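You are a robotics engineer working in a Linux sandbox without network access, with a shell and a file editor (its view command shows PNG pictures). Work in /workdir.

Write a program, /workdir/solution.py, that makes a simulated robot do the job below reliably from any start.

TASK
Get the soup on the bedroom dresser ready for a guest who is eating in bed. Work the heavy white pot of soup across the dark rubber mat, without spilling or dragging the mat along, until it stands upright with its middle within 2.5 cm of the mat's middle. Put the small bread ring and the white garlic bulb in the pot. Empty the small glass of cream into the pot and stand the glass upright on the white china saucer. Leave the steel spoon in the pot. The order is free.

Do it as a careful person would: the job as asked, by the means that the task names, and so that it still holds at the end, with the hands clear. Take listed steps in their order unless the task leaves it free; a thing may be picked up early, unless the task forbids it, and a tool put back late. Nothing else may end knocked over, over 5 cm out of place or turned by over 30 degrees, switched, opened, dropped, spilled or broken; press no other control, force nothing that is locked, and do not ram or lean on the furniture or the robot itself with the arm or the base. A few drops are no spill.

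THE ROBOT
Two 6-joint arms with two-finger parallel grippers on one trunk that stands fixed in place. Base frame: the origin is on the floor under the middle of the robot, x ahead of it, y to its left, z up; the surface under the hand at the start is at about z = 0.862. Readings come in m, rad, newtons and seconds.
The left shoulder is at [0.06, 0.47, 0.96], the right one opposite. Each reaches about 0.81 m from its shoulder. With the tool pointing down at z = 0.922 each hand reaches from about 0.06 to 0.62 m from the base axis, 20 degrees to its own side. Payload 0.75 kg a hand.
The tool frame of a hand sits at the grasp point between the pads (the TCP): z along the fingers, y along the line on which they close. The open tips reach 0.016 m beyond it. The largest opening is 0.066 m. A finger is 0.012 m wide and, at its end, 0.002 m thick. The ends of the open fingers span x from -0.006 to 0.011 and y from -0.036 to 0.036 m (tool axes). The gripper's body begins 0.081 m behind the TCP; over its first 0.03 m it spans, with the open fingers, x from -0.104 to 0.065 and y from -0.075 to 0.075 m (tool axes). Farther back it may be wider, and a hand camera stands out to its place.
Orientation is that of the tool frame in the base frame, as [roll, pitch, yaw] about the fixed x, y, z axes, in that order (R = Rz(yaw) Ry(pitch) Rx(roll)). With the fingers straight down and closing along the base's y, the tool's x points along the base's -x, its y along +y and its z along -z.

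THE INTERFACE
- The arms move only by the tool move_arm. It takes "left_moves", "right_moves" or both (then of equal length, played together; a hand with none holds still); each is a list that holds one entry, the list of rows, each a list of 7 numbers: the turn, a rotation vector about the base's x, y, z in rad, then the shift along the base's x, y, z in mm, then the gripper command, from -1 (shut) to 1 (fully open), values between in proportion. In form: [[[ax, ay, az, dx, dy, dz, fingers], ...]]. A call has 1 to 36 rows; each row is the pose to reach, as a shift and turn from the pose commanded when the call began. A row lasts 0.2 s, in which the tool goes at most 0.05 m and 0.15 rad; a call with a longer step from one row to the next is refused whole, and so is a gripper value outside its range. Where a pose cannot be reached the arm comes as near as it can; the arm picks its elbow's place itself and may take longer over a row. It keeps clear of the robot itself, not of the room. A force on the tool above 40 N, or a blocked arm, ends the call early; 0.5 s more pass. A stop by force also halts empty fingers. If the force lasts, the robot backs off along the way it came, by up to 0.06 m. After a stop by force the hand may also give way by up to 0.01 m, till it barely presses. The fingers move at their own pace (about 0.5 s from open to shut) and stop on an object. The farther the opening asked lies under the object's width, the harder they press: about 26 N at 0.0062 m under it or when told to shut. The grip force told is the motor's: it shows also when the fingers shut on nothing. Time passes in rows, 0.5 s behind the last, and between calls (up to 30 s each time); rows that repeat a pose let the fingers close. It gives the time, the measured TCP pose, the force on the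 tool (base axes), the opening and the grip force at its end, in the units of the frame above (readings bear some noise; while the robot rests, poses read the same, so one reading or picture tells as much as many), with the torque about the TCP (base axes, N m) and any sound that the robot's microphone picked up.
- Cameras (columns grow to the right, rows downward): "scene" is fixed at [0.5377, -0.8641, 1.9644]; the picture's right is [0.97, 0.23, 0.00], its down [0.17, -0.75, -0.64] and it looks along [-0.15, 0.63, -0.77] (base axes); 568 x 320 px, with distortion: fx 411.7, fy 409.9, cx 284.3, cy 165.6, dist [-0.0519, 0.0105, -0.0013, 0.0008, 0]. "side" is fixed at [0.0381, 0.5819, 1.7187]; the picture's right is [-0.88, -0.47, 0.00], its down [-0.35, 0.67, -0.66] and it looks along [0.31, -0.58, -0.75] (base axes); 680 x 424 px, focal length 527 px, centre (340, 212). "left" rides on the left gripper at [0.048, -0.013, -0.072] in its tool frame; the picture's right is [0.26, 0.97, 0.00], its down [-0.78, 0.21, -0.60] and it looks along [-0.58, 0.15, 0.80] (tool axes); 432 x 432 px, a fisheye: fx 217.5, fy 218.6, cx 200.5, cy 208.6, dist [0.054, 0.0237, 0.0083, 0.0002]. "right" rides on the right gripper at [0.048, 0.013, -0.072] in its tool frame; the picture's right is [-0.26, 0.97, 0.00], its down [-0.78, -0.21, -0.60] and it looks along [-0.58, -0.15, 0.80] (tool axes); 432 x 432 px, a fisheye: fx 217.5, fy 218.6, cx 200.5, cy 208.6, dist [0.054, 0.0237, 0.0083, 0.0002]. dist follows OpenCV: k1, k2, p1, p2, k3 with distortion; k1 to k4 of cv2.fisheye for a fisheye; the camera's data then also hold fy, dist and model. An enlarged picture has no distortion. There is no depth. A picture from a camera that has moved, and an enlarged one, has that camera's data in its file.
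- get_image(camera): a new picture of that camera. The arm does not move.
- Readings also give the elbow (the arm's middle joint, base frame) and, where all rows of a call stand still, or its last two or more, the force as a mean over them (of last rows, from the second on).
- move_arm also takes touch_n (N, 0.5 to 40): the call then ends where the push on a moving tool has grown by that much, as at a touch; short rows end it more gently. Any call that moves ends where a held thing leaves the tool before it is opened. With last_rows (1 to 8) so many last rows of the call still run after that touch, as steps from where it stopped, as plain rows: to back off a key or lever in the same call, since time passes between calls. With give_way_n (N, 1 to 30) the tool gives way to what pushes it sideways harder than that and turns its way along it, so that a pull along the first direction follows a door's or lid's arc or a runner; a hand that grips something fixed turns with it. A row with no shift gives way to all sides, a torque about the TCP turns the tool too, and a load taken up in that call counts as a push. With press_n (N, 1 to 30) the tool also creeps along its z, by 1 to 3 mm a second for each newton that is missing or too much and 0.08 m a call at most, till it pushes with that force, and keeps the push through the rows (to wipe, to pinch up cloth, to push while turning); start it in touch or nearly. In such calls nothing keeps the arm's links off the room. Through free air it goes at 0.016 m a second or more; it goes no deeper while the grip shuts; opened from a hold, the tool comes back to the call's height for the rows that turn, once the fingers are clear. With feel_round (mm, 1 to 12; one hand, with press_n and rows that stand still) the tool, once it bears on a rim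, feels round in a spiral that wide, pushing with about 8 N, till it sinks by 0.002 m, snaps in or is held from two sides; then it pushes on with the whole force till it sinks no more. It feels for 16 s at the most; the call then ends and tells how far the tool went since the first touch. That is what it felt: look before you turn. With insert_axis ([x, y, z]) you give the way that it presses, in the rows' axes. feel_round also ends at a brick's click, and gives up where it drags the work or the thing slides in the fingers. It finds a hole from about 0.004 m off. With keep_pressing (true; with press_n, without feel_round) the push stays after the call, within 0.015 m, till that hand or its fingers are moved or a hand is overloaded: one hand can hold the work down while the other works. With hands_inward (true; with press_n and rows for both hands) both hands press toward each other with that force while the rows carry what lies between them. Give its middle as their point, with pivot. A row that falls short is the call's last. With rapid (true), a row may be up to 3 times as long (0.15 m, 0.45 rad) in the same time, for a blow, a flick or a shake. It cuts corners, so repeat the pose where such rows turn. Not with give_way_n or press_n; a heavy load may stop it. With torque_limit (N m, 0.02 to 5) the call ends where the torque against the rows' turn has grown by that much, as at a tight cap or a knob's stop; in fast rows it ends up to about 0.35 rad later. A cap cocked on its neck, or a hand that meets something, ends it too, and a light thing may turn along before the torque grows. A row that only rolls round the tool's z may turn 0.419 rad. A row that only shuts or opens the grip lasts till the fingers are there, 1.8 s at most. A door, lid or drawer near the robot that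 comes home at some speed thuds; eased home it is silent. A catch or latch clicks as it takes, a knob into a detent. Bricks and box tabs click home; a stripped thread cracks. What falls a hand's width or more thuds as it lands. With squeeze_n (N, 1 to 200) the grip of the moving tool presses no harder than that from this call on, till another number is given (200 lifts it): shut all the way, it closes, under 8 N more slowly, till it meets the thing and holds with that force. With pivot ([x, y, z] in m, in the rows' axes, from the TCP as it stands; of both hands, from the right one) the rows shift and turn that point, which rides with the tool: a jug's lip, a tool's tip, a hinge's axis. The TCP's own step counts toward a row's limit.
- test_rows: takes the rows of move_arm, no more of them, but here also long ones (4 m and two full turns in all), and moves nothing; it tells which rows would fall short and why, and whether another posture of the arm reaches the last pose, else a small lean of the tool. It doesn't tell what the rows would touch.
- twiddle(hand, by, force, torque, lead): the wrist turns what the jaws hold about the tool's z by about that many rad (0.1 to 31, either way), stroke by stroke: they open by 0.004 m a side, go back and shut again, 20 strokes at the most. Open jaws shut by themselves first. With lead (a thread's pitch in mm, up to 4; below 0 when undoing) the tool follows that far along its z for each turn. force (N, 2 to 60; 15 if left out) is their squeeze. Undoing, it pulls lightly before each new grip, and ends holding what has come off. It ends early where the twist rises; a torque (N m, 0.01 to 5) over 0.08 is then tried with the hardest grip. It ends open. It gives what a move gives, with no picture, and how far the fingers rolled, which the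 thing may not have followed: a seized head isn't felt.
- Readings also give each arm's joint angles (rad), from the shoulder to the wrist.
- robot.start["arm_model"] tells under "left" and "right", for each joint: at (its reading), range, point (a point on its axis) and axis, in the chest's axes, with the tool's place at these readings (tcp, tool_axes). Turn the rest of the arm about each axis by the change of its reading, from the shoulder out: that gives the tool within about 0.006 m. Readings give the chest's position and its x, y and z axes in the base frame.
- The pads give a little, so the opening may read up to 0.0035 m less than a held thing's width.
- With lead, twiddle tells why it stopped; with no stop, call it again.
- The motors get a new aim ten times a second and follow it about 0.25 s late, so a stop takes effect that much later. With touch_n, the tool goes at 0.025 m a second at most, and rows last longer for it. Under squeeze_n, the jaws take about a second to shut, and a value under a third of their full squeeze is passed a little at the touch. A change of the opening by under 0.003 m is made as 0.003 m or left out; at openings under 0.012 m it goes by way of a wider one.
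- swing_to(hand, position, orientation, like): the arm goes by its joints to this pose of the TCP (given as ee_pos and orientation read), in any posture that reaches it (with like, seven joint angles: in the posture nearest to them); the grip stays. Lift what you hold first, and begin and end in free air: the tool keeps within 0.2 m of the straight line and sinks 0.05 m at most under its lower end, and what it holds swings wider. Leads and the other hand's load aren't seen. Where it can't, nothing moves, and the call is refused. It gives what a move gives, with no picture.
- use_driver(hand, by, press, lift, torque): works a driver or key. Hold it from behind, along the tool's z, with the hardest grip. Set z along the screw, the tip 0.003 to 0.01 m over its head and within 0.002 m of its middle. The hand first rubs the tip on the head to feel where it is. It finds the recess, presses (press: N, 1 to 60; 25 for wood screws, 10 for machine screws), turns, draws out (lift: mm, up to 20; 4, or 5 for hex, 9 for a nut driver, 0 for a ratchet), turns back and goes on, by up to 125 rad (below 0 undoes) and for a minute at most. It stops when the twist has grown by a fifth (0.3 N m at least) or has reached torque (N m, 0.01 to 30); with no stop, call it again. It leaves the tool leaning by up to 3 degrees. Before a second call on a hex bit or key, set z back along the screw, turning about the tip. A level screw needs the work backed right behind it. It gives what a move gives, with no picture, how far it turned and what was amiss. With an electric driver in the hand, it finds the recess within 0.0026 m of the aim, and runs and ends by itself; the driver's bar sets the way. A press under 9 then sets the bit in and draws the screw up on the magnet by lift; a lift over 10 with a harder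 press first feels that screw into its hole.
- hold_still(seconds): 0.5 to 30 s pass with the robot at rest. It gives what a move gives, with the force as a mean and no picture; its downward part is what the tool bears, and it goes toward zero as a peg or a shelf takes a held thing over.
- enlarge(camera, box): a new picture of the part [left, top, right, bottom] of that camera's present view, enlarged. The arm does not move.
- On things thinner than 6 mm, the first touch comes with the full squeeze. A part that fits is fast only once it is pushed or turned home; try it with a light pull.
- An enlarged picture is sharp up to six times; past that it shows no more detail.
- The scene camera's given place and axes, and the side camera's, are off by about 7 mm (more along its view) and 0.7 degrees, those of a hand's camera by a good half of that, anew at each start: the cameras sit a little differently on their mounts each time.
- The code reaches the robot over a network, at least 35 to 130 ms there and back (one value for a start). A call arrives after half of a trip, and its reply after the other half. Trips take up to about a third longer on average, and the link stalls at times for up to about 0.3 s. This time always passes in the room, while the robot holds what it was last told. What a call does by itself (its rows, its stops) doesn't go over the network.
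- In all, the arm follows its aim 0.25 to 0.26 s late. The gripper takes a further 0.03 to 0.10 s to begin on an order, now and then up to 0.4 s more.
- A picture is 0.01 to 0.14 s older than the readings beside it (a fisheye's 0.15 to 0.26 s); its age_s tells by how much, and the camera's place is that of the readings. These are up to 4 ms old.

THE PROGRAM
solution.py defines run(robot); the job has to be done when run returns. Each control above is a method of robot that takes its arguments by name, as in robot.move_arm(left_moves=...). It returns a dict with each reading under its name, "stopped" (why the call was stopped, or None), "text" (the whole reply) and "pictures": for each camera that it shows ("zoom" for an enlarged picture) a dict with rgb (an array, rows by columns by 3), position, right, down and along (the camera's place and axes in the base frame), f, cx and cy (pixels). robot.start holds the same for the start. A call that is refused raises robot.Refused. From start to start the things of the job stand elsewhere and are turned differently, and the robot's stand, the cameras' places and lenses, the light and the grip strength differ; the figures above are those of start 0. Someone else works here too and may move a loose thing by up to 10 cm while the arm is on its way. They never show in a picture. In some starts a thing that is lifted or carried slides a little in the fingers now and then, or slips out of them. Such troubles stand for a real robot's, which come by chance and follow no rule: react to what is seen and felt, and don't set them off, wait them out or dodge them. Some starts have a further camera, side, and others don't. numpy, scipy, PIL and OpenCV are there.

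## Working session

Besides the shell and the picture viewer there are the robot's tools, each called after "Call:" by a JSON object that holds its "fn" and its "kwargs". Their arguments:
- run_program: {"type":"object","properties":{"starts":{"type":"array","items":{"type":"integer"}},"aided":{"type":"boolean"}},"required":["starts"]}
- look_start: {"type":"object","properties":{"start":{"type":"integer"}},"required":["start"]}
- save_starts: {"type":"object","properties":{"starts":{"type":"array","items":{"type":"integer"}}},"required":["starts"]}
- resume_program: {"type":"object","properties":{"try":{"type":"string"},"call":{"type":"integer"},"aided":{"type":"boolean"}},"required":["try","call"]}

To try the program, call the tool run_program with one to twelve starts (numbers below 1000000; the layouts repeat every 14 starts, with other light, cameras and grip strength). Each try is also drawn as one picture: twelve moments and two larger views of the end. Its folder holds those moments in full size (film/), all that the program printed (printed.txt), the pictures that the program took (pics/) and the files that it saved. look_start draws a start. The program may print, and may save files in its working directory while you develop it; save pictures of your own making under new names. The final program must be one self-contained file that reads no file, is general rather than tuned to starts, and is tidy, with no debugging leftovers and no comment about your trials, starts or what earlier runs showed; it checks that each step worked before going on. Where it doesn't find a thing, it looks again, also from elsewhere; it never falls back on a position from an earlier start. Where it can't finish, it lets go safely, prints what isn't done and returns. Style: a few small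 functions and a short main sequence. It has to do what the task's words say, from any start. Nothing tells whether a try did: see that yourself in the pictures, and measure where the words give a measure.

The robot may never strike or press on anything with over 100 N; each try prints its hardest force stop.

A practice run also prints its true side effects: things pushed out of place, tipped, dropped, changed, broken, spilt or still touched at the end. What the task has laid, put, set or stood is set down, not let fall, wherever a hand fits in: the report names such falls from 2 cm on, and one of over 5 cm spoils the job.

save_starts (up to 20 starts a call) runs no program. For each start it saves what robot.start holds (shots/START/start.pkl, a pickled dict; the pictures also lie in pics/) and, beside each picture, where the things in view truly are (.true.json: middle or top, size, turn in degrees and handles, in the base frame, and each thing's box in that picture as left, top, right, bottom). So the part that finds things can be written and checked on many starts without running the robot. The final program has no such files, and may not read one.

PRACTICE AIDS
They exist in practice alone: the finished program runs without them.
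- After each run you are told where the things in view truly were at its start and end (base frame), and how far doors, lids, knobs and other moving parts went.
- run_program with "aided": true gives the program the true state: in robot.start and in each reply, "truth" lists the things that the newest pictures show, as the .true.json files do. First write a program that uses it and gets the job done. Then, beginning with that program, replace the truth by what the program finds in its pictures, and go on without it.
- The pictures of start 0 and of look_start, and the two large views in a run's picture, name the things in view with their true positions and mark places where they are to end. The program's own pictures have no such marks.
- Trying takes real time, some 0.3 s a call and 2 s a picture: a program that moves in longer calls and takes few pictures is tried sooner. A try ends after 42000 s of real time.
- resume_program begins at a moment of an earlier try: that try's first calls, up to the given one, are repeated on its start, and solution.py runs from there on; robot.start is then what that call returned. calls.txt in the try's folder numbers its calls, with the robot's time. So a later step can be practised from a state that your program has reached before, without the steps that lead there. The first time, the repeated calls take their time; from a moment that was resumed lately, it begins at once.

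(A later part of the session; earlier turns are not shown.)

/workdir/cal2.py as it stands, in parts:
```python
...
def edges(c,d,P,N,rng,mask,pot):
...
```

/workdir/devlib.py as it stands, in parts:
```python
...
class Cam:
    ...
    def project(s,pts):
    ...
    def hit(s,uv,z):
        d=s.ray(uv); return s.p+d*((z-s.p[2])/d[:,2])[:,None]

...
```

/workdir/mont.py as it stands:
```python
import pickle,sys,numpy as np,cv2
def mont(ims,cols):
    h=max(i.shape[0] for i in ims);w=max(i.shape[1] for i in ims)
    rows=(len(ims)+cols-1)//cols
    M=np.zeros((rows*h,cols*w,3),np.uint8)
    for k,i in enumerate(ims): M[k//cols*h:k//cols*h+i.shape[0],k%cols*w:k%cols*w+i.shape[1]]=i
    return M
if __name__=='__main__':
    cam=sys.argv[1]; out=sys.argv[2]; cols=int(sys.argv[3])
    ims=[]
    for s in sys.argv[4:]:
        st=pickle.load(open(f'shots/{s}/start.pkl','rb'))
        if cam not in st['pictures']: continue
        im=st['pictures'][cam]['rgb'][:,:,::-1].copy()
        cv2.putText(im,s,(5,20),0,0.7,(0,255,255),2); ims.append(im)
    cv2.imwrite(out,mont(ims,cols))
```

```bash
cd /workdir; cat > geo.py <<'E'
from devlib import *
from scipy.optimize import least_squares
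L=pickle.load(open('runs/002_start6/log.pkl','rb'))
Z=[Cam(r['pictures']['zoom']) for t,r in L if 'zoom' in r['pictures']]
np.set_printoptions(precision=4,suppress=True)
def circ(c,uv,z):
    P=c.hit(uv,z)[:,:2]; r=least_squares(lambda x:np.linalg.norm(P-x[:2],axis=1)-x[2],[*P.mean(0),.05]); return r.x
c=Z[0]; rim=circ(c,[[195,145],[335,55],[522,165],[375,260]],.951); print('rim',rim)
for z in(.9,.905,.91,.915): print('soup',z,circ(c,[[220,190],[330,157],[420,180],[480,230]],z))
for z in(.925,.93,.935,.94): print('handle',z,(c.hit([[160,97],[130,145],[588,205],[570,260],[182,176],[525,185]],z)[:,:2]-rim[:2]).ravel())
c=Z[1]; print('spoon',c.hit([[742-680,142],[1138-680,260],[1333-680,303],[750-680,131],[742-680,153],[1137-680,251],[1133-680,264],[850-680,160],[843-680,181]],.868))
c=Z[5]
for z in(.875,.88,.885): print('saucer',z,circ(c,[[1535-1360,600-424],[1680-1360,516-424],[1905-1360,655-424],[1770-1360,741-424]],z))
print('flat',circ(c,[[1562-1360,630-424],[1680-1360,563-424],[1861-1360,675-424]],.866))
c=Z[2]; print('glass',circ(c,[[1659-1360,172],[1712-1360,147],[1765-1360,178],[1712-1360,205]],.917))
# fingertips
for h in('right','left'):
  out=[]
  for s in range(20):
    st=pickle.load(open(f'shots/{s}/start.pkl','rb'))
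    c=Cam(st['pictures'][h]); p=np.array(st[h+'_ee_pos']); R=Rot.from_euler('xyz',st[h+'_orientation']).as_matrix()
    g=c.rgb.max(2); row=[]
    for sg in(-1,1):
        u=c.project(p+R@[.008,sg*.034,.016]); x0,y0=int(u[0])-22,int(u[1])-22
        m=g[y0:y0+45,x0:x0+45]<90; ys,xs=np.nonzero(m)
        i=np.argmin(ys+.35*sg*xs) ; row+=[xs[i]+x0+.5-u[0],ys[i]+y0+.5-u[1]] if ys[i]>0 and 0<xs[i]<44 else [np.nan]*2
    out.append(row)
  print(h,np.nanmedian(out,0),np.nanstd(out,0))
# humidifier
from mont import mont
ims=[]
for s,cn in((10,'scene'),(1,'scene'),(11,'side'),(8,'scene')):
    st=pickle.load(open(f'shots/{s}/start.pkl','rb')); c=Cam(st['pictures'][cn]); y=.35 if s==8 else .4
    im=cv2.resize(c.rgb[:,:,::-1],None,fx=3,fy=3,interpolation=2); a=np.linspace(0,6.3,60)
    for z,r in((.97,.08),(1.12,.08),(.862,.09)): cv2.polylines(im,[(c.project(np.c_[.48+r*np.cos(a),y+r*np.sin(a),a*0+z])*3).astype(np.int32)],True,(0,0,255))
    u=(c.project(np.array([.48,y,1.01]))*3).astype(int); ims.append(im[max(0,u[1]-220):u[1]+220,u[0]-200:u[0]+200])
cv2.imwrite('view/a.png',mont(ims,4))
E
python3 geo.py
```

```text
rim [0.4233 0.0235 0.0741]
soup 0.9 [0.4241 0.0115 0.0695]
soup 0.905 [0.4251 0.0059 0.069 ]
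soup 0.91 [0.4262 0.0003 0.0685]
soup 0.915 [ 0.4272 -0.0054  0.0679]
handle 0.925 [-0.1071  0.0362 -0.1079 -0.0048  0.1031  0.0351  0.103  -0.0061 -0.0773
 -0.0172  0.073   0.0382]
handle 0.93 [-0.1052  0.03   -0.1059 -0.0106  0.1034  0.0289  0.1033 -0.012  -0.0756
 -0.0229  0.0736  0.032 ]
handle 0.935 [-0.1032  0.0238 -0.104  -0.0165  0.1037  0.0227  0.1036 -0.0178 -0.0739
 -0.0287  0.0741  0.0258]
handle 0.94 [-0.1013  0.0176 -0.1021 -0.0224  0.104   0.0165  0.104  -0.0237 -0.0722
 -0.0345  0.0747  0.0196]
spoon [[ 0.4986 -0.072   0.868 ]
 [ 0.6271 -0.0734  0.868 ]
 [ 0.6861 -0.0678  0.868 ]
 [ 0.4999 -0.0661  0.868 ]
 [ 0.4998 -0.0768  0.868 ]
 [ 0.6263 -0.0697  0.868 ]
 [ 0.6259 -0.0757  0.868 ]
 [ 0.5334 -0.0662  0.868 ]
 [ 0.5332 -0.0762  0.868 ]]
saucer 0.875 [0.5686 0.187  0.0689]
saucer 0.88 [0.5686 0.1804 0.0684]
saucer 0.885 [0.5686 0.1737 0.0679]
flat [0.5686 0.1798 0.056 ]
glass [0.3116 0.2648 0.0224]
right [ 4.5164 -1.6318  0.8537 -0.4613] [4.9942 6.9109 7.6002 7.9463]
left [  0.985  -11.6203  -3.5268  -6.3917] [ 8.9609  6.5765 12.8619  8.411 ]
```

View /workdir/view/a.png

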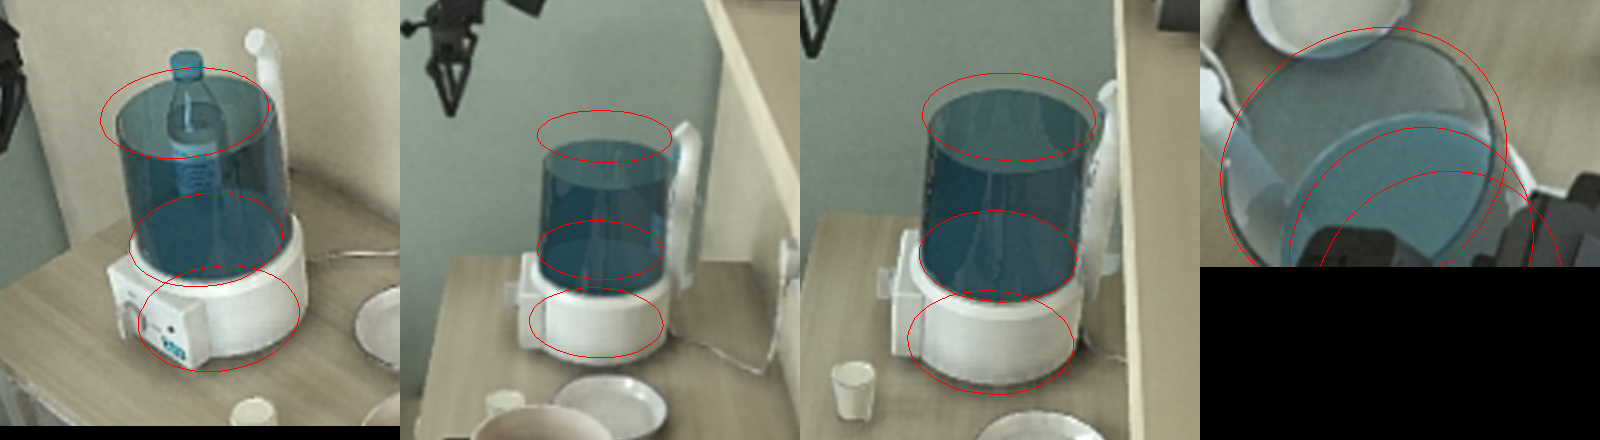

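```bash
cd /workdir; mkdir -p src; cat > src/a_core.py <<'E'
"""Get the soup ready: cream, pot to the mat's middle, bread ring, garlic and spoon.

Each hand first calibrates its joints and its camera on the mat's edges. Everything is then
found with the hand cameras, looked at again just before it is touched, and checked afterwards.
Lengths are in metres and, unless a name says otherwise, angles are in degrees.
"""
import copy
import itertools

import cv2
import numpy as np
from scipy import ndimage
from scipy.optimize import least_squares
from scipy.spatial.transform import Rotation

TOP = 0.862
MAT_HALF, MAT_TOP = np.array([0.11, 0.165]), TOP + 0.004
POT_RADIUS, POT_FLOOR, POT_RIM, SOUP_LEVEL = 0.073, TOP + 0.008, TOP + 0.089, TOP + 0.028
GLASS_RADIUS, GLASS_HEIGHT = 0.023, 0.055
SAUCER_RADIUS, SAUCER_FLOOR, SAUCER_RIM = 0.068, TOP + 0.004, TOP + 0.018
TANK_RADIUS, TANK_TOP = 0.079, TOP + 0.245
SPOON_LENGTH = 0.191

FULL_OPENING = 0.066
FINGERTIP = np.array([0.0025, 0.0, 0.016])
WRIST_TO_TIP, UPPER_ARM, FOREARM = 0.216, 0.306, 0.300
UP = np.array([0.0, 0.0, 1.0])


class Trouble(Exception):
    """A step cannot be finished."""


# ---------------------------------------------------------------- geometry

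def turn(axis, degrees):
    return Rotation.from_euler(axis, degrees, degrees=True).as_matrix()


def pointing(heading=0.0, lean=0.0, spin=0.0):
    """Tool axes: fingers down, leant forward along the heading, then spun about themselves."""
    return turn("z", heading) @ turn("y", -lean) @ turn("z", spin) @ np.diag([-1.0, 1.0, -1.0])


def frame(place, axes):
    pose = np.eye(4)
    pose[:3, :3], pose[:3, 3] = axes, place
    return pose


def apply(pose, points):
    return np.asarray(points) @ pose[:3, :3].T + pose[:3, 3]


def at_height(xy, z):
    xy = np.asarray(xy, float)[..., :2]
    return np.concatenate([xy, np.full(xy.shape[:-1] + (1,), z)], -1)


def towards(heading):
    angle = np.radians(heading)
    return np.stack([np.cos(angle), np.sin(angle), np.zeros_like(angle)], -1)


def heading_of(vector):
    return np.degrees(np.arctan2(vector[1], vector[0]))


def apart(a, b):
    """Level distance."""
    return np.linalg.norm(np.asarray(a)[..., :2] - np.asarray(b)[..., :2], axis=-1)


def unit(vector):
    return vector / np.linalg.norm(vector, axis=-1, keepdims=True)


def circle(radius, count=24):
    return radius * towards(np.arange(count) * 360.0 / count)


def grid(middle, half, step, z):
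    half = np.broadcast_to(half, 2)
    xs, ys = (middle[i] + np.arange(-half[i], half[i] + step / 2, step) for i in (0, 1))
    return at_height(np.stack(np.meshgrid(xs, ys, indexing="ij"), -1), z)


def blend(start, end, share):
    swing = Rotation.from_matrix(end[:3, :3] @ start[:3, :3].T).as_rotvec()
    return frame(start[:3, 3] + share * (end[:3, 3] - start[:3, 3]),
                 Rotation.from_rotvec(share * swing).as_matrix() @ start[:3, :3])


def gap(a, b):
    """Distance and angle between two poses."""
    return (np.linalg.norm(a[:3, 3] - b[:3, 3]),
            np.degrees(Rotation.from_matrix(a[:3, :3] @ b[:3, :3].T).magnitude()))


# ---------------------------------------------------------------- pictures

class View:
    """A picture with its camera's pose and lens."""

    def __init__(self, picture):
        self.rgb = picture["rgb"].astype(np.float32)
        axes = np.transpose([picture["right"], picture["down"], picture["along"]])
        self.pose = frame(picture["position"], axes)
        self.focal = np.array([picture["f"], picture.get("fy", picture["f"])])
        self.centre = np.array([picture["cx"], picture["cy"]]) - 0.5
        self.fisheye = picture["dist"] if picture.get("model") == "fisheye" else None

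    @property
    def eye(self):
        return self.pose[:3, 3]

    def placed(self, pose):
        view = copy.copy(self)
        view.pose = pose
        return view

    def project(self, points):
        local = (np.asarray(points) - self.eye) @ self.pose[:3, :3]
        if self.fisheye is None:
            return local[..., :2] / np.maximum(local[..., 2:], 1e-3) * self.focal + self.centre
        off_axis = np.linalg.norm(local[..., :2], axis=-1, keepdims=True) + 1e-9
        angle = np.arctan2(off_axis, local[..., 2:])
        bent = angle * np.polyval([*self.fisheye[::-1], 1.0], angle ** 2)
        return local[..., :2] * bent / off_axis * self.focal + self.centre

    def colours(self, points):
        """Colours seen at these points; NaN where they are hidden or out of the picture."""
        return read_pixels(self.rgb, self.project(points))

    def hide(self, points, margin=1):
        """Blank out the convex thing that has these corners."""
        hull = cv2.convexHull(np.clip(self.project(points), -5000, 5000).astype(np.int32))
        mask = cv2.fillConvexPoly(np.zeros(self.rgb.shape[:2], np.uint8), hull, 1)
        cv2.polylines(mask, [hull], True, 1, 2 * margin)
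        self.rgb = np.where(mask[..., None] > 0, np.nan, self.rgb)


def read_pixels(image, pixels):
    where = [pixels[..., 1].ravel(), pixels[..., 0].ravel()]
    layers = [ndimage.map_coordinates(image[..., i], where, order=1, cval=np.nan) for i in range(3)]
    return np.stack(layers, -1).reshape(pixels.shape[:-1] + (3,))


def finger_corners(side, opening):
    """Corners of one finger, from the middle between the fingertips, in tool axes."""
    sections = [(0.0, 0.007, 0.0, 0.003), (-0.036, 0.018, 0.002, 0.017),
                (-0.071, 0.029, 0.005, 0.027), (-0.097, 0.022, 0.006, 0.027)]
    return np.array([[x, side * (opening / 2 + y), z]
                     for z, half, inner, outer in sections for x in (-half, half) for y in (inner, outer)])


# ---------------------------------------------------------------- the hands

class Hand:
    """One arm. Its pose is that of the point between the fingertips, corrected by the calibration."""

    def __init__(self, robot, name, readings):
        self.robot, self.name, self.readings = robot, name, readings
        self.model = robot.start["arm_model"][name]
        self.chest = np.array(robot.start["chest position"])
        self.shoulder = self.chest + self.model["point"][1]
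        self.side = np.sign(self.shoulder[1])
        self.errors = np.zeros(12)
        self.fingers = 1.0

    def read(self, what):
        return np.array(self.readings[f"{self.name}_{what}"])

    def chain(self, angles):
        pose = np.eye(4)
        turns = Rotation.from_rotvec(np.array(self.model["axis"]) * (angles - self.model["at"])[:, None])
        for axes, point in zip(turns.as_matrix(), self.chest + self.model["point"]):
            pose = pose @ frame(point - axes @ point, axes)
        return pose

    def correction(self, angles, errors):
        """What takes the hand from where it is read to where it is, given the joints' errors."""
        return self.chain(angles + np.insert(errors[:6], 2, 0.0)) @ np.linalg.inv(self.chain(angles))

    def read_pose(self):
        axes = Rotation.from_euler("xyz", self.read("orientation")).as_matrix()
        return frame(self.read("ee_pos") + axes @ FINGERTIP, axes)

    @property
    def pose(self):
        return self.correction(self.read("joint angles"), self.errors) @ self.read_pose()

    @property
    def place(self):
        return self.pose[:3, 3]

    def heading_to(self, place):
        return heading_of(np.asarray(place)[:2] - self.shoulder[:2])

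    def follow(self, poses, **options):
        """Pass through these poses, one to a row. Tells whether the move ran to its end."""
        now = self.pose
        rows = [[*Rotation.from_matrix(pose[:3, :3] @ now[:3, :3].T).as_rotvec(),
                 *(1000 * (pose[:3, 3] - now[:3, 3])), self.fingers] for pose in poses]
        reply = self.robot.move_arm(**{f"{self.name}_moves": [np.array(rows).tolist()]}, **options)
        self.readings.update(reply)
        return not reply["stopped"]

    def go(self, place, axes=None, speed=0.14, within=None):
        """Move straight and smoothly; with `within`, go on till the soft joints have got that near."""
        goal = frame(place, self.pose[:3, :3] if axes is None else axes)
        for _ in range(5):
            start = self.pose
            distance, angle = gap(start, goal)
            rows = int(max(distance / speed, angle / 24) / 0.2) + 1
            shares = (1 - np.cos(np.linspace(0, np.pi, min(rows, 36) + 1)[1:])) / 2 * min(1, 36 / rows)
            if not self.follow([blend(start, goal, share) for share in shares]):
                raise Trouble(f"the {self.name} hand was stopped on its way")
            distance, angle = gap(self.pose, goal)
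            if rows <= 36 and (within is None or (distance < within and angle < 1.5)):
                break

    def rise(self, z, speed=0.14):
        self.go(at_height(self.place, max(z, self.place[2])), speed=speed)

    def open(self, width=FULL_OPENING):
        self.fingers = min(1.0, 2 * width / FULL_OPENING - 1)
        self.follow([self.pose])

    def shut(self, force=200):
        """Shut the fingers and tell how far apart they stay."""
        self.fingers = -1.0
        self.follow([self.pose] * 3, squeeze_n=force)
        return float(self.read("opening"))

    def snap(self):
        """An uncorrected picture, with the readings that belong to it."""
        view = View(self.robot.get_image(camera=self.name)["pictures"][self.name])
        view.angles, view.hand_pose = self.read("joint angles"), self.read_pose()
        view.opening = float(self.read("opening"))
        return view

    def corrected(self, view, errors):
        mount = frame(errors[9:], Rotation.from_rotvec(errors[6:9]).as_matrix())
        return view.placed(self.correction(view.angles, errors) @ view.pose @ mount)

    def without_fingers(self, raw, margin):
        view = self.corrected(raw, self.errors)
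        pose = self.correction(raw.angles, self.errors) @ raw.hand_pose
        for side in (-1, 1):
            view.hide(apply(pose, finger_corners(side, raw.opening)), margin)
        return view

    def look(self):
        return self.without_fingers(self.snap(), 5)


E
cat > src/z_dev.py <<'E'


# ======================================================== DEV
import pickle as _pk, traceback as _tb
class _Rec:
    def __init__(s,r):
        s._r=r; s.start=r.start; s.Refused=r.Refused; s.log=[]; s.f=open('log.txt','w'); s.T={}; s.n=0; s._upd(r.start); s.last=dict(r.start)
    def _upd(s,r):
        for t in r.get('truth') or []: s.T[t['name']]=t
    def at(s,n): return np.array(s.T[n].get('centre',s.T[n].get('top')))
    def say(s,*a):
        with np.printoptions(precision=4,suppress=True,linewidth=200): print(*a,file=s.f,flush=True)
    def __getattr__(s,name):
        fn=getattr(s._r,name)
        def call(**kw):
            s.n+=1
            who='>'.join(f.name for f in _tb.extract_stack()[:-1] if 'solution' in f.filename and f.name not in('run','follow','<listcomp>','<lambda>','_main'))
            try: r=fn(**kw)
            except s.Refused as e: s.say(s.n,who,'REFUSED',e); raise
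            s._upd(r)
            if 't' in r: s.last=r
            if name=='move_arm':
                for h in('left','right'):
                    if h+'_moves' in kw:
                        rows=kw[h+'_moves'][0]; H=_H.get(h); p=''
                        if H is not None:
                            H.readings.update(r); p=np.round(H.place,4)
                        extra=[l for l in r['text'].split('\n') if not l.startswith(('left_','right_','t:','chest','left joints','right joints'))]
                        s.say(s.n,r['t'],who,h[0],len(rows),'d',np.round(rows[-1][3:6],1).tolist(),'tip',p,'F',r[h+'_wrist_force'],'o',r[h+'_opening'],r[h+'_finger_force'],'q',np.round(np.delete(r[h+'_joint angles'],2),2).tolist(),*extra)
            else: s.say(s.n,who,name,kw if name!='test_rows' else r['text'])
            if r.get('pictures'):
                s.log.append(dict(n=s.n,who=who,pics=r['pictures'],truth=dict(s.T),read={k:v for k,v in s.last.items() if k not in('pictures','truth','text')},errors={h:H.errors.copy() for h,H in _H.items()}))
            return r
        return call
_H={}
_init=Hand.__init__
def _i(s,robot,name,readings): _init(s,robot,name,readings); _H[name]=s
Hand.__init__=_i
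_main=run
def run(robot):
    global DEV
    DEV=_Rec(robot)
    try: _main(DEV)
    finally: _pk.dump(dict(start=robot.start,log=DEV.log),open('log.pkl','wb'))
E
cat > p2.py <<'E'
def run(robot):
    rd=dict(robot.start); L,R=Hand(robot,'left',rd),Hand(robot,'right',rd)
    m=robot.at('bar mat')
    for h in (R,L):
        s=h.side
        h.go([0.27,s*0.17,1.16],pointing(-s*15,25)); h.snap()
        az=h.heading_to(m)
        for da,r,z,lean,spin in[(0,0.44,1.10,20,70),(0,0.44,1.10,20,0),(0,0.44,1.10,20,-70),(12,0.47,1.06,20,-60),(-25,0.40,1.08,10,-30),(-12,0.30,1.05,25,0)]:
            a=az-s*da
            h.go(at_height(h.shoulder+r*towards(a),z),pointing(a,lean,-s*spin)); h.snap()
        h.go([0.25,s*0.35,1.16],pointing(-s*30,0)); h.snap()
E
cat > build.sh <<'E'
#!/bin/bash
# usage: build.sh [main.py]  -> dev build ; build.sh final
cd /workdir
if [ "$1" = final ]; then cat src/[a-y]_*.py > solution.py; else cat src/[a-y]_*.py $1 src/z_dev.py > solution.py; fi
cat src/[a-y]_*.py > lib.py
python3 -c "import solution"
E
chmod +x build.sh; ./build.sh p2.py
```

```text
(no output)
```

Call:
{"fn": "run_program", "kwargs": {"starts": [4,8,12,7], "aided": true}}

```text
start 4: the program ran to its end; ended at 48 s after 32 calls; force stops 0; side effects: none; picture: runs/004_start4/film.png
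truly, at the start (base frame, m): small enamel pot middle [0.42, 0.03, 0.908], turned 0.0 degrees; bar mat middle [0.42, -0.05, 0.864], turned -90.0 degrees; hard bread ring middle [0.367, -0.314, 0.867], turned 31.0 degrees; small pot top [0.42, 0.03, 0.87], turned 0.0 degrees; garlic middle [0.437, -0.278, 0.882], turned -90.0 degrees; small glass middle [0.379, 0.204, 0.89], turned -139.0 degrees; saucer top [0.638, 0.18, 0.866], turned -92.0 degrees; soup spoon middle [0.591, -0.067, 0.866], turned -90.0 degrees; humidifier dial middle [0.375, 0.42, 0.906], turned to 0.0 degrees (shut 0.0, open 90.0); air humidifier middle [0.494, 0.4, 1.009], turned -90.0 degrees; lid middle [0.6, 0.55, 1.055], turned -90.0 degrees; desk fan vanes middle [0.531, -0.71, 1.082], turned to 0.0 degrees (shut 0.0, open 180.0); phone charging pad middle [0.528, -0.5, 0.867], turned -90.0 degrees; bottle of soft water middle [0.6, 0.55, 0.961], turned -90.0 degrees; battery charger middle [0.525, -0.3, 0.877], turned -90.0 degrees; desk fan speed dial middle [0.515, -0.71, 0.909], turned to 0.0 degrees (shut 0.0, open 120.0)
truly, at the end (base frame, m): small enamel pot middle [0.42, 0.03, 0.908], turned 0.0 degrees; bar mat middle [0.42, -0.05, 0.864], turned -90.0 degrees; hard bread ring middle [0.367, -0.314, 0.867], turned 31.0 degrees; garlic middle [0.437, -0.278, 0.882], turned -90.0 degrees; small glass middle [0.379, 0.204, 0.89], turned -139.0 degrees; saucer top [0.638, 0.18, 0.866], turned -92.0 degrees; soup spoon middle [0.591, -0.067, 0.866], turned -90.0 degrees; humidifier dial middle [0.375, 0.42, 0.906], turned to 0.0 degrees (shut 0.0, open 90.0); air humidifier middle [0.494, 0.4, 1.009], turned -90.0 degrees; battery charger middle [0.525, -0.3, 0.877], turned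 -90.0 degrees; lid middle [0.6, 0.55, 1.055], turned -90.0 degrees; battery charger right spring contact middle [0.566, -0.319, 0.888], slid to -0.0 (shut 0.0, open 0.004); battery charger middle spring contact middle [0.566, -0.3, 0.888], slid to -0.0 (shut 0.0, open 0.004); battery charger left spring contact middle [0.566, -0.281, 0.888], slid to -0.0 (shut 0.0, open 0.004); radio tuning knob middle [0.599, -0.339, 1.445], turned to 0.0 degrees (shut 0.0, open 270.0)
truly, parts that move: humidifier dial turns from 0 (shut) to 90 (open) degrees: 0 at the start, 0 to 0 on the way, 0 at the end; desk fan vanes turns from 0 (shut) to 180 (open) degrees: 0 at the start, 0 to 0 on the way, 0 at the end; desk fan speed dial turns from 0 (shut) to 120 (open) degrees: 0 at the start, 0 to 0 on the way, 0 at the end; battery charger left spring contact slides from 0 (shut) to 4 (open) mm: -0 at the start, -0 to -0 on the way, -0 at the end; battery charger middle spring contact slides from 0 (shut) to 4 (open) mm: -0 at the start, -0 to -0 on the way, -0 at the end; battery charger right spring contact slides from 0 (shut) to 4 (open) mm: -0 at the start, -0 to -0 on the way, -0 at the end; radio tuning knob turns from 0 (shut) to 270 (open) degrees: 0 at the start, 0 to 0 on the way, 0 at the end; left dresser top drawer slides from 0 (shut) to 300 (open) mm: 0 at the start, 0 to 0 on the way, 0 at the end

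start 8: the program ran to its end; ended at 51 s after 32 calls; force stops 0; side effects: none; picture: runs/004_start8/film.png
truly, at the start (base frame, m): small enamel pot middle [0.42, -0.02, 0.908], turned 0.0 degrees; bar mat middle [0.42, -0.1, 0.864], turned -90.0 degrees; hard bread ring middle [0.37, -0.339, 0.867], turned 24.0 degrees; small pot top [0.42, -0.02, 0.87], turned 0.0 degrees; garlic middle [0.409, -0.418, 0.882], turned 39.0 degrees; small glass middle [0.391, 0.146, 0.89], turned -146.0 degrees; saucer top [0.648, 0.147, 0.866], turned -104.0 degrees; soup spoon middle [0.591, -0.118, 0.866], turned -90.0 degrees; humidifier dial middle [0.375, 0.37, 0.906], turned to 0.0 degrees (shut 0.0, open 90.0); lid middle [0.6, 0.5, 1.055], turned -90.0 degrees; air humidifier middle [0.494, 0.35, 1.009], turned -90.0 degrees; bottle of soft water middle [0.6, 0.5, 0.961], turned -90.0 degrees; home preserves book middle [0.628, 0.422, 1.496], turned -90.0 degrees; winter garden book middle [0.627, 0.489, 1.502], turned -90.0 degrees
truly, at the end (base frame, m): small enamel pot middle [0.42, -0.02, 0.908], turned 0.0 degrees; bar mat middle [0.42, -0.1, 0.864], turned -90.0 degrees; hard bread ring middle [0.37, -0.339, 0.867], turned 24.0 degrees; small pot top [0.42, -0.02, 0.87], turned 0.0 degrees; garlic middle [0.409, -0.418, 0.882], turned 39.0 degrees; small glass middle [0.391, 0.146, 0.89], turned -146.0 degrees; saucer top [0.648, 0.147, 0.866], turned -104.0 degrees; soup spoon middle [0.591, -0.118, 0.866], turned -90.0 degrees; humidifier dial middle [0.375, 0.37, 0.906], turned to 0.0 degrees (shut 0.0, open 90.0); air humidifier middle [0.494, 0.35, 1.009], turned -90.0 degrees; lid middle [0.6, 0.5, 1.055], turned -90.0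 degrees; battery charger middle [0.525, -0.35, 0.877], turned -90.0 degrees; radio volume knob middle [0.599, -0.349, 1.445], turned to 0.0 degrees (shut 0.0, open 270.0); radio tuning knob middle [0.598, -0.389, 1.445], turned to 0.0 degrees (shut 0.0, open 270.0)
truly, parts that move: humidifier dial turns from 0 (shut) to 90 (open) degrees: 0 at the start, 0 to 0 on the way, 0 at the end; radio volume knob turns from 0 (shut) to 270 (open) degrees: 0 at the start, 0 to 0 on the way, 0 at the end; battery charger left spring contact slides from 0 (shut) to 4 (open) mm: -0 at the start, -0 to -0 on the way, -0 at the end; battery charger middle spring contact slides from 0 (shut) to 4 (open) mm: -0 at the start, -0 to -0 on the way, -0 at the end; battery charger right spring contact slides from 0 (shut) to 4 (open) mm: -0 at the start, -0 to -0 on the way, -0 at the end; radio tuning knob turns from 0 (shut) to 270 (open) degrees: 0 at the start, 0 to 0 on the way, 0 at the end; left dresser top drawer slides from 0 (shut) to 300 (open) mm: 0 at the start, 0 to 0 on the way, 0 at the end

start 12: the program ran to its end; ended at 49 s after 32 calls; force stops 0; side effects: none; picture: runs/004_start12/film.png
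truly, at the start (base frame, m): small enamel pot middle [0.42, 0.03, 0.908], turned 0.0 degrees; bar mat middle [0.42, -0.05, 0.864], turned -90.0 degrees; hard bread ring middle [0.319, -0.244, 0.867], turned -33.0 degrees; small pot top [0.42, 0.03, 0.87], turned 0.0 degrees; garlic middle [0.42, -0.247, 0.882], turned -156.0 degrees; small glass middle [0.319, 0.179, 0.89], turned 42.0 degrees; saucer top [0.558, 0.205, 0.866], turned -10.0 degrees; soup spoon middle [0.591, -0.067, 0.866], turned -90.0 degrees; humidifier dial middle [0.375, 0.42, 0.906], turned to 0.0 degrees (shut 0.0, open 90.0); air humidifier middle [0.494, 0.4, 1.009], turned -90.0 degrees; lid middle [0.6, 0.55, 1.055], turned -90.0 degrees; desk fan vanes middle [0.531, -0.71, 1.082], turned to 0.0 degrees (shut 0.0, open 180.0); phone charging pad middle [0.528, -0.5, 0.867], turned -90.0 degrees; bottle of soft water middle [0.6, 0.55, 0.961], turned -90.0 degrees; battery charger middle [0.525, -0.3, 0.877], turned -90.0 degrees; desk fan speed dial middle [0.515, -0.71, 0.909], turned to 0.0 degrees (shut 0.0, open 120.0)
truly, at the end (base frame, m): small enamel pot middle [0.42, 0.03, 0.908], turned 0.0 degrees; bar mat middle [0.42, -0.05, 0.864], turned -90.0 degrees; hard bread ring middle [0.319, -0.244, 0.867], turned -33.0 degrees; garlic middle [0.42, -0.247, 0.882], turned -156.0 degrees; small glass middle [0.319, 0.179, 0.89], turned 42.0 degrees; saucer top [0.558, 0.205, 0.866], turned -10.0 degrees; soup spoon middle [0.591, -0.067, 0.866], turned -90.0 degrees; humidifier dial middle [0.375, 0.42, 0.906], turned to 0.0 degrees (shut 0.0, open 90.0); air humidifier middle [0.494, 0.4, 1.009], turned -90.0 degrees; battery charger middle [0.525, -0.3, 0.877], turned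 -90.0 degrees; lid middle [0.6, 0.55, 1.055], turned -90.0 degrees; radio tuning knob middle [0.599, -0.339, 1.445], turned to 0.0 degrees (shut 0.0, open 270.0); phone charging pad middle [0.528, -0.5, 0.867], turned -90.0 degrees; radio volume knob middle [0.599, -0.299, 1.445], turned to 0.0 degrees (shut 0.0, open 270.0)
truly, parts that move: humidifier dial turns from 0 (shut) to 90 (open) degrees: 0 at the start, 0 to 0 on the way, 0 at the end; desk fan vanes turns from 0 (shut) to 180 (open) degrees: 0 at the start, 0 to 0 on the way, 0 at the end; desk fan speed dial turns from 0 (shut) to 120 (open) degrees: 0 at the start, 0 to 0 on the way, 0 at the end; radio volume knob turns from 0 (shut) to 270 (open) degrees: 0 at the start, 0 to 0 on the way, 0 at the end; battery charger left spring contact slides from 0 (shut) to 4 (open) mm: -0 at the start, -0 to -0 on the way, -0 at the end; battery charger middle spring contact slides from 0 (shut) to 4 (open) mm: -0 at the start, -0 to -0 on the way, -0 at the end; battery charger right spring contact slides from 0 (shut) to 4 (open) mm: -0 at the start, -0 to -0 on the way, -0 at the end; radio tuning knob turns from 0 (shut) to 270 (open) degrees: 0 at the start, 0 to 0 on the way, 0 at the end

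start 7: the program ran to its end; ended at 47 s after 32 calls; force stops 0; side effects: none; picture: runs/004_start7/film.png
truly, at the start (base frame, m): small enamel pot middle [0.42, -0.02, 0.908], turned 0.0 degrees; bar mat middle [0.42, -0.1, 0.864], turned -90.0 degrees; hard bread ring middle [0.311, -0.324, 0.867], turned 123.0 degrees; small pot top [0.42, -0.02, 0.87], turned 0.0 degrees; garlic middle [0.426, -0.359, 0.882], turned 5.0 degrees; small glass middle [0.323, 0.168, 0.89], turned 120.0 degrees; saucer top [0.51, 0.15, 0.866], turned -90.0 degrees; soup spoon middle [0.591, -0.118, 0.866], turned -90.0 degrees; humidifier dial middle [0.375, 0.37, 0.906], turned to 0.0 degrees (shut 0.0, open 90.0); lid middle [0.6, 0.5, 1.055], turned -90.0 degrees; air humidifier middle [0.494, 0.35, 1.009], turned -90.0 degrees; bottle of soft water middle [0.6, 0.5, 0.961], turned -90.0 degrees; radio volume knob middle [0.599, -0.349, 1.445], turned to 0.0 degrees (shut 0.0, open 270.0); battery charger middle [0.525, -0.35, 0.877], turned -90.0 degrees; battery charger left spring contact middle [0.566, -0.331, 0.888], slid to -0.0 (shut 0.0, open 0.004); radio tuning knob middle [0.598, -0.389, 1.445], turned to 0.0 degrees (shut 0.0, open 270.0)
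truly, at the end (base frame, m): small enamel pot middle [0.42, -0.02, 0.908], turned 0.0 degrees; bar mat middle [0.42, -0.1, 0.864], turned -90.0 degrees; hard bread ring middle [0.311, -0.324, 0.867], turned 123.0 degrees; garlic middle [0.426, -0.359, 0.882], turned 5.0 degrees; small glass middle [0.323, 0.168, 0.89], turned 120.0 degrees; saucer top [0.51, 0.15, 0.866], turned -90.0 degrees; soup spoon middle [0.591, -0.118, 0.866], turned -90.0 degrees; humidifier dial middle [0.375, 0.37, 0.906], turned to 0.0 degrees (shut 0.0, open 90.0); air humidifier middle [0.494, 0.35, 1.009], turned -90.0 degrees; lid middle [0.6, 0.5, 1.055], turned -90.0 degrees; battery charger middle [0.525, -0.35, 0.877], turned -90.0 degrees; battery charger middle spring contact middle [0.566, -0.35, 0.888], slid to -0.0 (shut 0.0, open 0.004); battery charger right spring contact middle [0.566, -0.369, 0.888], slid to -0.0 (shut 0.0, open 0.004); battery charger left spring contact middle [0.566, -0.331, 0.888], slid to -0.0 (shut 0.0, open 0.004); radio volume knob middle [0.599, -0.349, 1.445], turned to 0.0 degrees (shut 0.0, open 270.0); radio tuning knob middle [0.598, -0.389, 1.445], turned to 0.0 degrees (shut 0.0, open 270.0)
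truly, parts that move: humidifier dial turns from 0 (shut) to 90 (open) degrees: 0 at the start, 0 to 0 on the way, 0 at the end; radio volume knob turns from 0 (shut) to 270 (open) degrees: 0 at the start, 0 to 0 on the way, 0 at the end; battery charger left spring contact slides from 0 (shut) to 4 (open) mm: -0 at the start, -0 to -0 on the way, -0 at the end; radio tuning knob turns from 0 (shut) to 270 (open) degrees: 0 at the start, 0 to 0 on the way, 0 at the end; battery charger middle spring contact slides from 0 (shut) to 4 (open) mm: -0 at the start, -0 to -0 on the way, -0 at the end; battery charger right spring contact slides from 0 (shut) to 4 (open) mm: -0 at the start, -0 to -0 on the way, -0 at the end; left dresser top drawer slides from 0 (shut) to 300 (open) mm: 0 at the start, 0 to 0 on the way, 0 at the end
```

```bash
cd /workdir; cat > off.py <<'E'
"""offline helpers: rebuild views from a run's log.pkl"""
import pickle,types,sys,glob
from lib import *
from mont import mont
np.set_printoptions(precision=4,suppress=True,linewidth=200)
def load(run):
    D=pickle.load(open(run+'/log.pkl','rb')); return D['start'],D['log']
def hand_for(start,e,name=None):
    name=name or [k for k in e['pics'] if k in('left','right')][0]
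    rob=types.SimpleNamespace(start=start,get_image=lambda camera:{'pictures':e['pics']})
    h=Hand(rob,name,e['read']); h.errors=e['errors'].get(name,h.errors).copy(); return h
def tr(e,n): t=e['truth'][n]; return np.array(t.get('centre',t.get('top')))
def bgr(a): return np.ascontiguousarray(np.where(np.isnan(a),[255,0,255],a)[...,::-1]).clip(0,255).astype(np.uint8)
def label(im,t): cv2.putText(im,str(t),(4,16),0,.5,(0,0,0),3); cv2.putText(im,str(t),(4,16),0,.5,(0,255,255),1); return im
def draw(im,v,P,col=(0,255,0)):
    for u in v.project(np.reshape(P,(-1,3))): cv2.circle(im,(int(round(u[0])),int(round(u[1]))),1,col,-1)
def save(ims,cols,f='view/a.png',k=1):
    M=mont(ims,cols); cv2.imwrite(f,M if k==1 else cv2.resize(M,None,fx=k,fy=k,interpolation=3))
E
python3 -c "
from off import *
st,L=load('runs/004_start4'); ims=[]
for e in L:
    h=hand_for(st,e); r=h.snap(); v=h.without_fingers(r,1)
    ims.append(label(((bgr(v.rgb)*.2+bgr(r.rgb)*.8)).astype(np.uint8),e['n']))
save(ims,6,k=.7)
"; grep -v get_image runs/004_start8/log.txt | cut -c1-220
```

```text
1 2.0 go r 7 d [16.4, -33.6, -22.3] tip [ 0.277  -0.1659  1.156 ] F [7.0, 13.9, 10.9] o 0.066 0.0 q [1.13, -0.11, 1.37, -0.31, 1.6, 0.81]
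3 7.1 go r 21 d [89.7, 11.2, -56.0] tip [ 0.3642 -0.1602  1.1053] F [-10.7, -9.7, -9.9] o 0.066 0.0 q [0.78, 0.04, 1.35, 0.04, 1.43, -1.24]
5 11.0 go r 15 d [2.6, 5.5, -5.3] tip [ 0.3649 -0.1543  1.1014] F [-7.3, -7.6, -6.3] o 0.066 0.1 q [0.81, 0.04, 1.37, -0.02, 1.39, 0.01]
7 14.8 go r 15 d [1.9, -0.4, -1.4] tip [ 0.3663 -0.1521  1.0989] F [-8.6, -8.8, -8.6] o 0.066 0.1 q [0.8, 0.05, 1.36, -0.01, 1.39, 1.23]
9 16.6 go r 5 d [-55.8, 79.7, -38.9] tip [ 0.3091 -0.0748  1.0587] F [-3.6, -7.2, -1.5] o 0.066 0.1 q [1.0, 0.12, 1.41, 0.0, 1.26, 1.04]
11 19.7 go r 11 d [124.8, -253.3, 21.3] tip [ 0.4319 -0.3267  1.0766] F [-10.3, -2.6, -9.5] o 0.066 0.1 q [0.36, 0.02, 1.44, 0.01, 1.51, 0.51]
13 22.5 go r 10 d [-122.6, 23.5, -26.6] tip [ 0.317  -0.3049  1.0526] F [9.8, 6.8, 6.0] o 0.066 0.0 q [0.56, -0.47, 2.05, 0.02, 1.13, -0.04]
15 24.5 go r 6 d [-67.0, -45.1, 107.4] tip [ 0.2438 -0.3516  1.1638] F [-5.7, -4.8, -11.8] o 0.066 0.0 q [0.57, -0.39, 1.55, 0.0, 1.96, 0.04]
17 27.5 go l 11 d [-28.0, -299.4, -21.0] tip [0.2738 0.172  1.1574] F [-4.7, 11.0, -9.6] o 0.066 0.1 q [1.14, -0.13, 1.4, -0.33, 1.59, 0.82]
19 33.2 go l 24 d [21.1, -74.0, -57.4] tip [0.2954 0.0944 1.1015] F [-8.5, 9.8, -7.0] o 0.066 0.1 q [1.01, 0.06, 1.34, 0.02, 1.4, -1.22]
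21 37.1 go l 15 d [-0.5, 3.6, -1.5] tip [0.2951 0.096  1.0924] F [0.3, 0.3, -3.9] o 0.066 0.0 q [1.02, 0.06, 1.37, -0.01, 1.39, 0.01]
23 40.9 go l 15 d [-0.2, 2.1, 7.6] tip [0.2947 0.0955 1.0969] F [-0.5, 3.7, -8.2] o 0.066 0.1 q [1.02, 0.06, 1.35, -0.04, 1.4, 1.24]
25 42.8 go l 5 d [-71.9, -66.4, -36.9] tip [0.2211 0.0334 1.0723] F [-0.2, 3.6, 3.4] o 0.066 0.1 q [1.21, 0.1, 1.4, 0.0, 1.27, 1.05]
27 45.9 go l 11 d [175.4, 220.4, 7.7] tip [0.3925 0.255  1.0775] F [-13.4, 6.8, -8.4] o 0.066 0.0 q [0.56, 0.01, 1.46, 0.02, 1.5, 0.5]
29 48.7 go l 10 d [-123.2, 0.2, -27.5] tip [0.276  0.2518 1.047 ] F [9.7, -7.7, 6.6] o 0.066 0.0 q [0.79, -0.45, 2.06, 0.0, 1.12, -0.0]
31 50.6 go l 6 d [-26.0, 98.2, 113.0] tip [0.2429 0.3562 1.1663] F [-7.4, 3.8, -11.1] o 0.066 0.1 q [0.56, -0.4, 1.55, -0.0, 1.97, 0.02]
```

View /workdir/view/a.png

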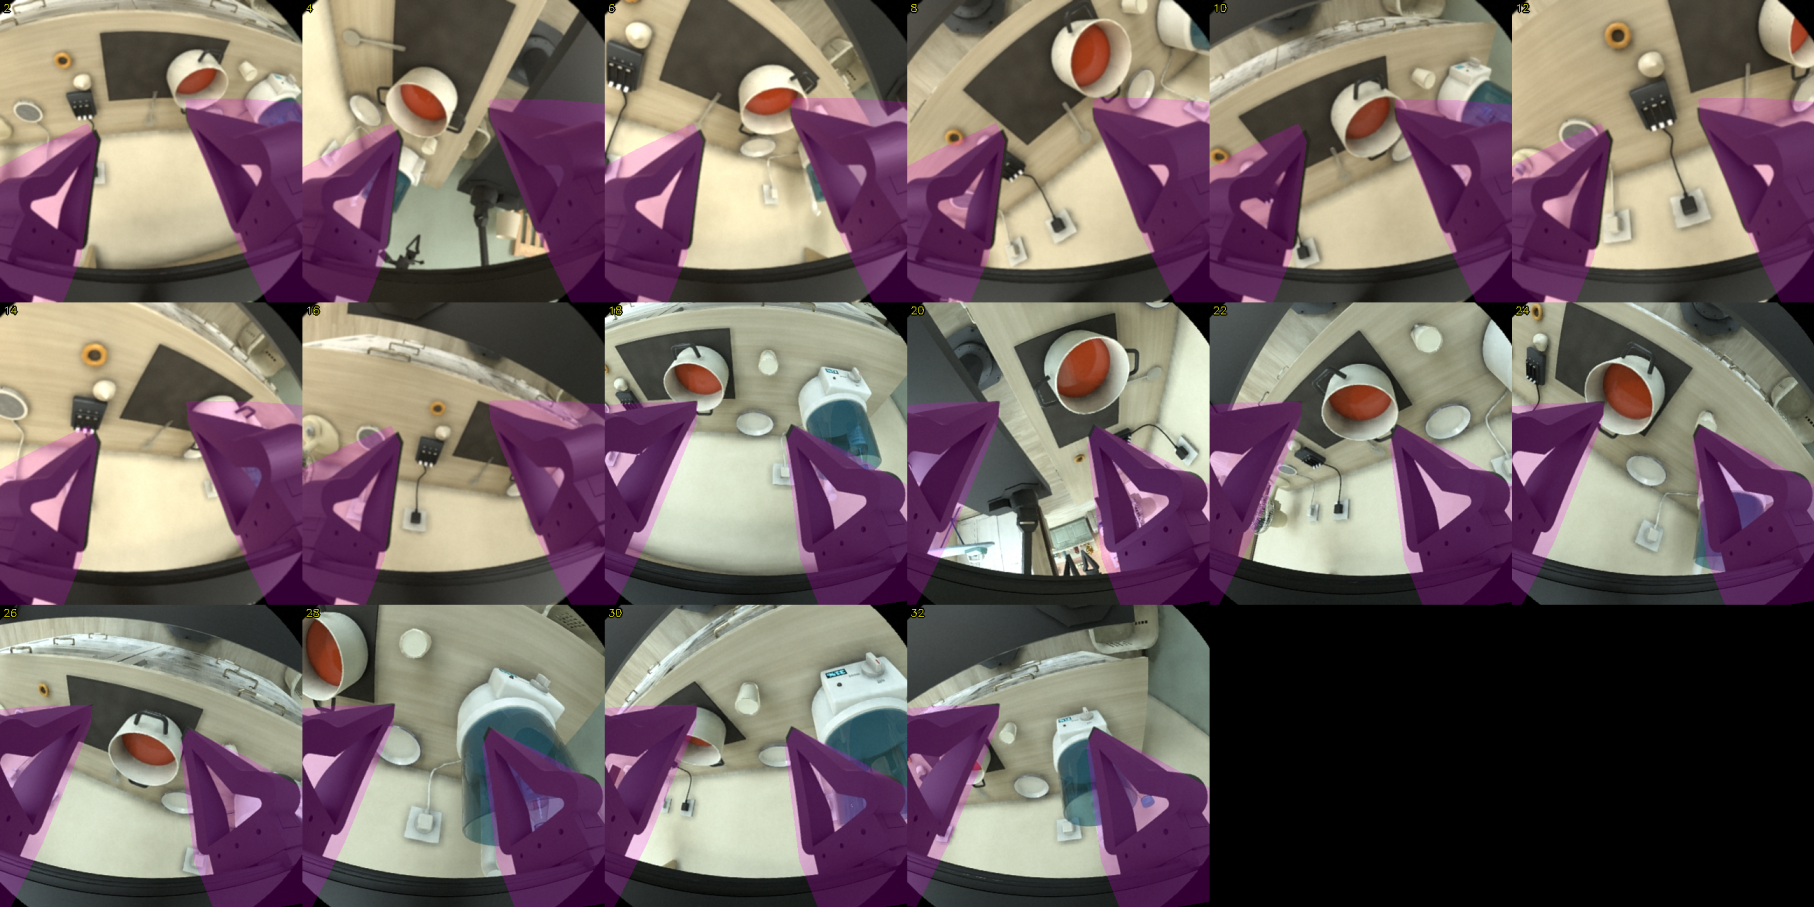

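```bash
cd /workdir; cat > feat.py <<'E'
from off import *
ims=[]
for run in(4,8,12,7):
    st,L=load(f'runs/004_start{run}')
    for i,mid in((0,[.5,-.25]),(8,[.5,.15])):
        e=L[i]; v=hand_for(st,e).look(); c=v.colours(grid(mid,[.27,.3],.002,TOP+.01))[::-1,::-1]
        l=np.log(c+8); wood=np.nanmedian(l[c[...,1]>np.nanmedian(c[...,1])*.7],0); d=l-wood; print(run,np.exp(wood)-8)
        g=lambda a:np.repeat(a[...,None],3,2)
        ims+=[label(bgr(c),run),bgr(g(100+(d[...,2]-d[...,0])*700)),bgr(g(100+d[...,2]*400))]
save(ims,6,k=.9)
E
python3 feat.py
```

```text
4 [197.0991 180.9326 143.8207]
4 [168.674  172.0377 148.7114]
8 [164.7479 155.9675 132.7475]
8 [152.3269 146.6593 127.1638]
12 [152.6185 142.3674 116.8528]
12 [170.6253 156.1964 127.4257]
7 [158.7668 154.7214 134.927 ]
7 [155.9944 152.022  130.5323]
```

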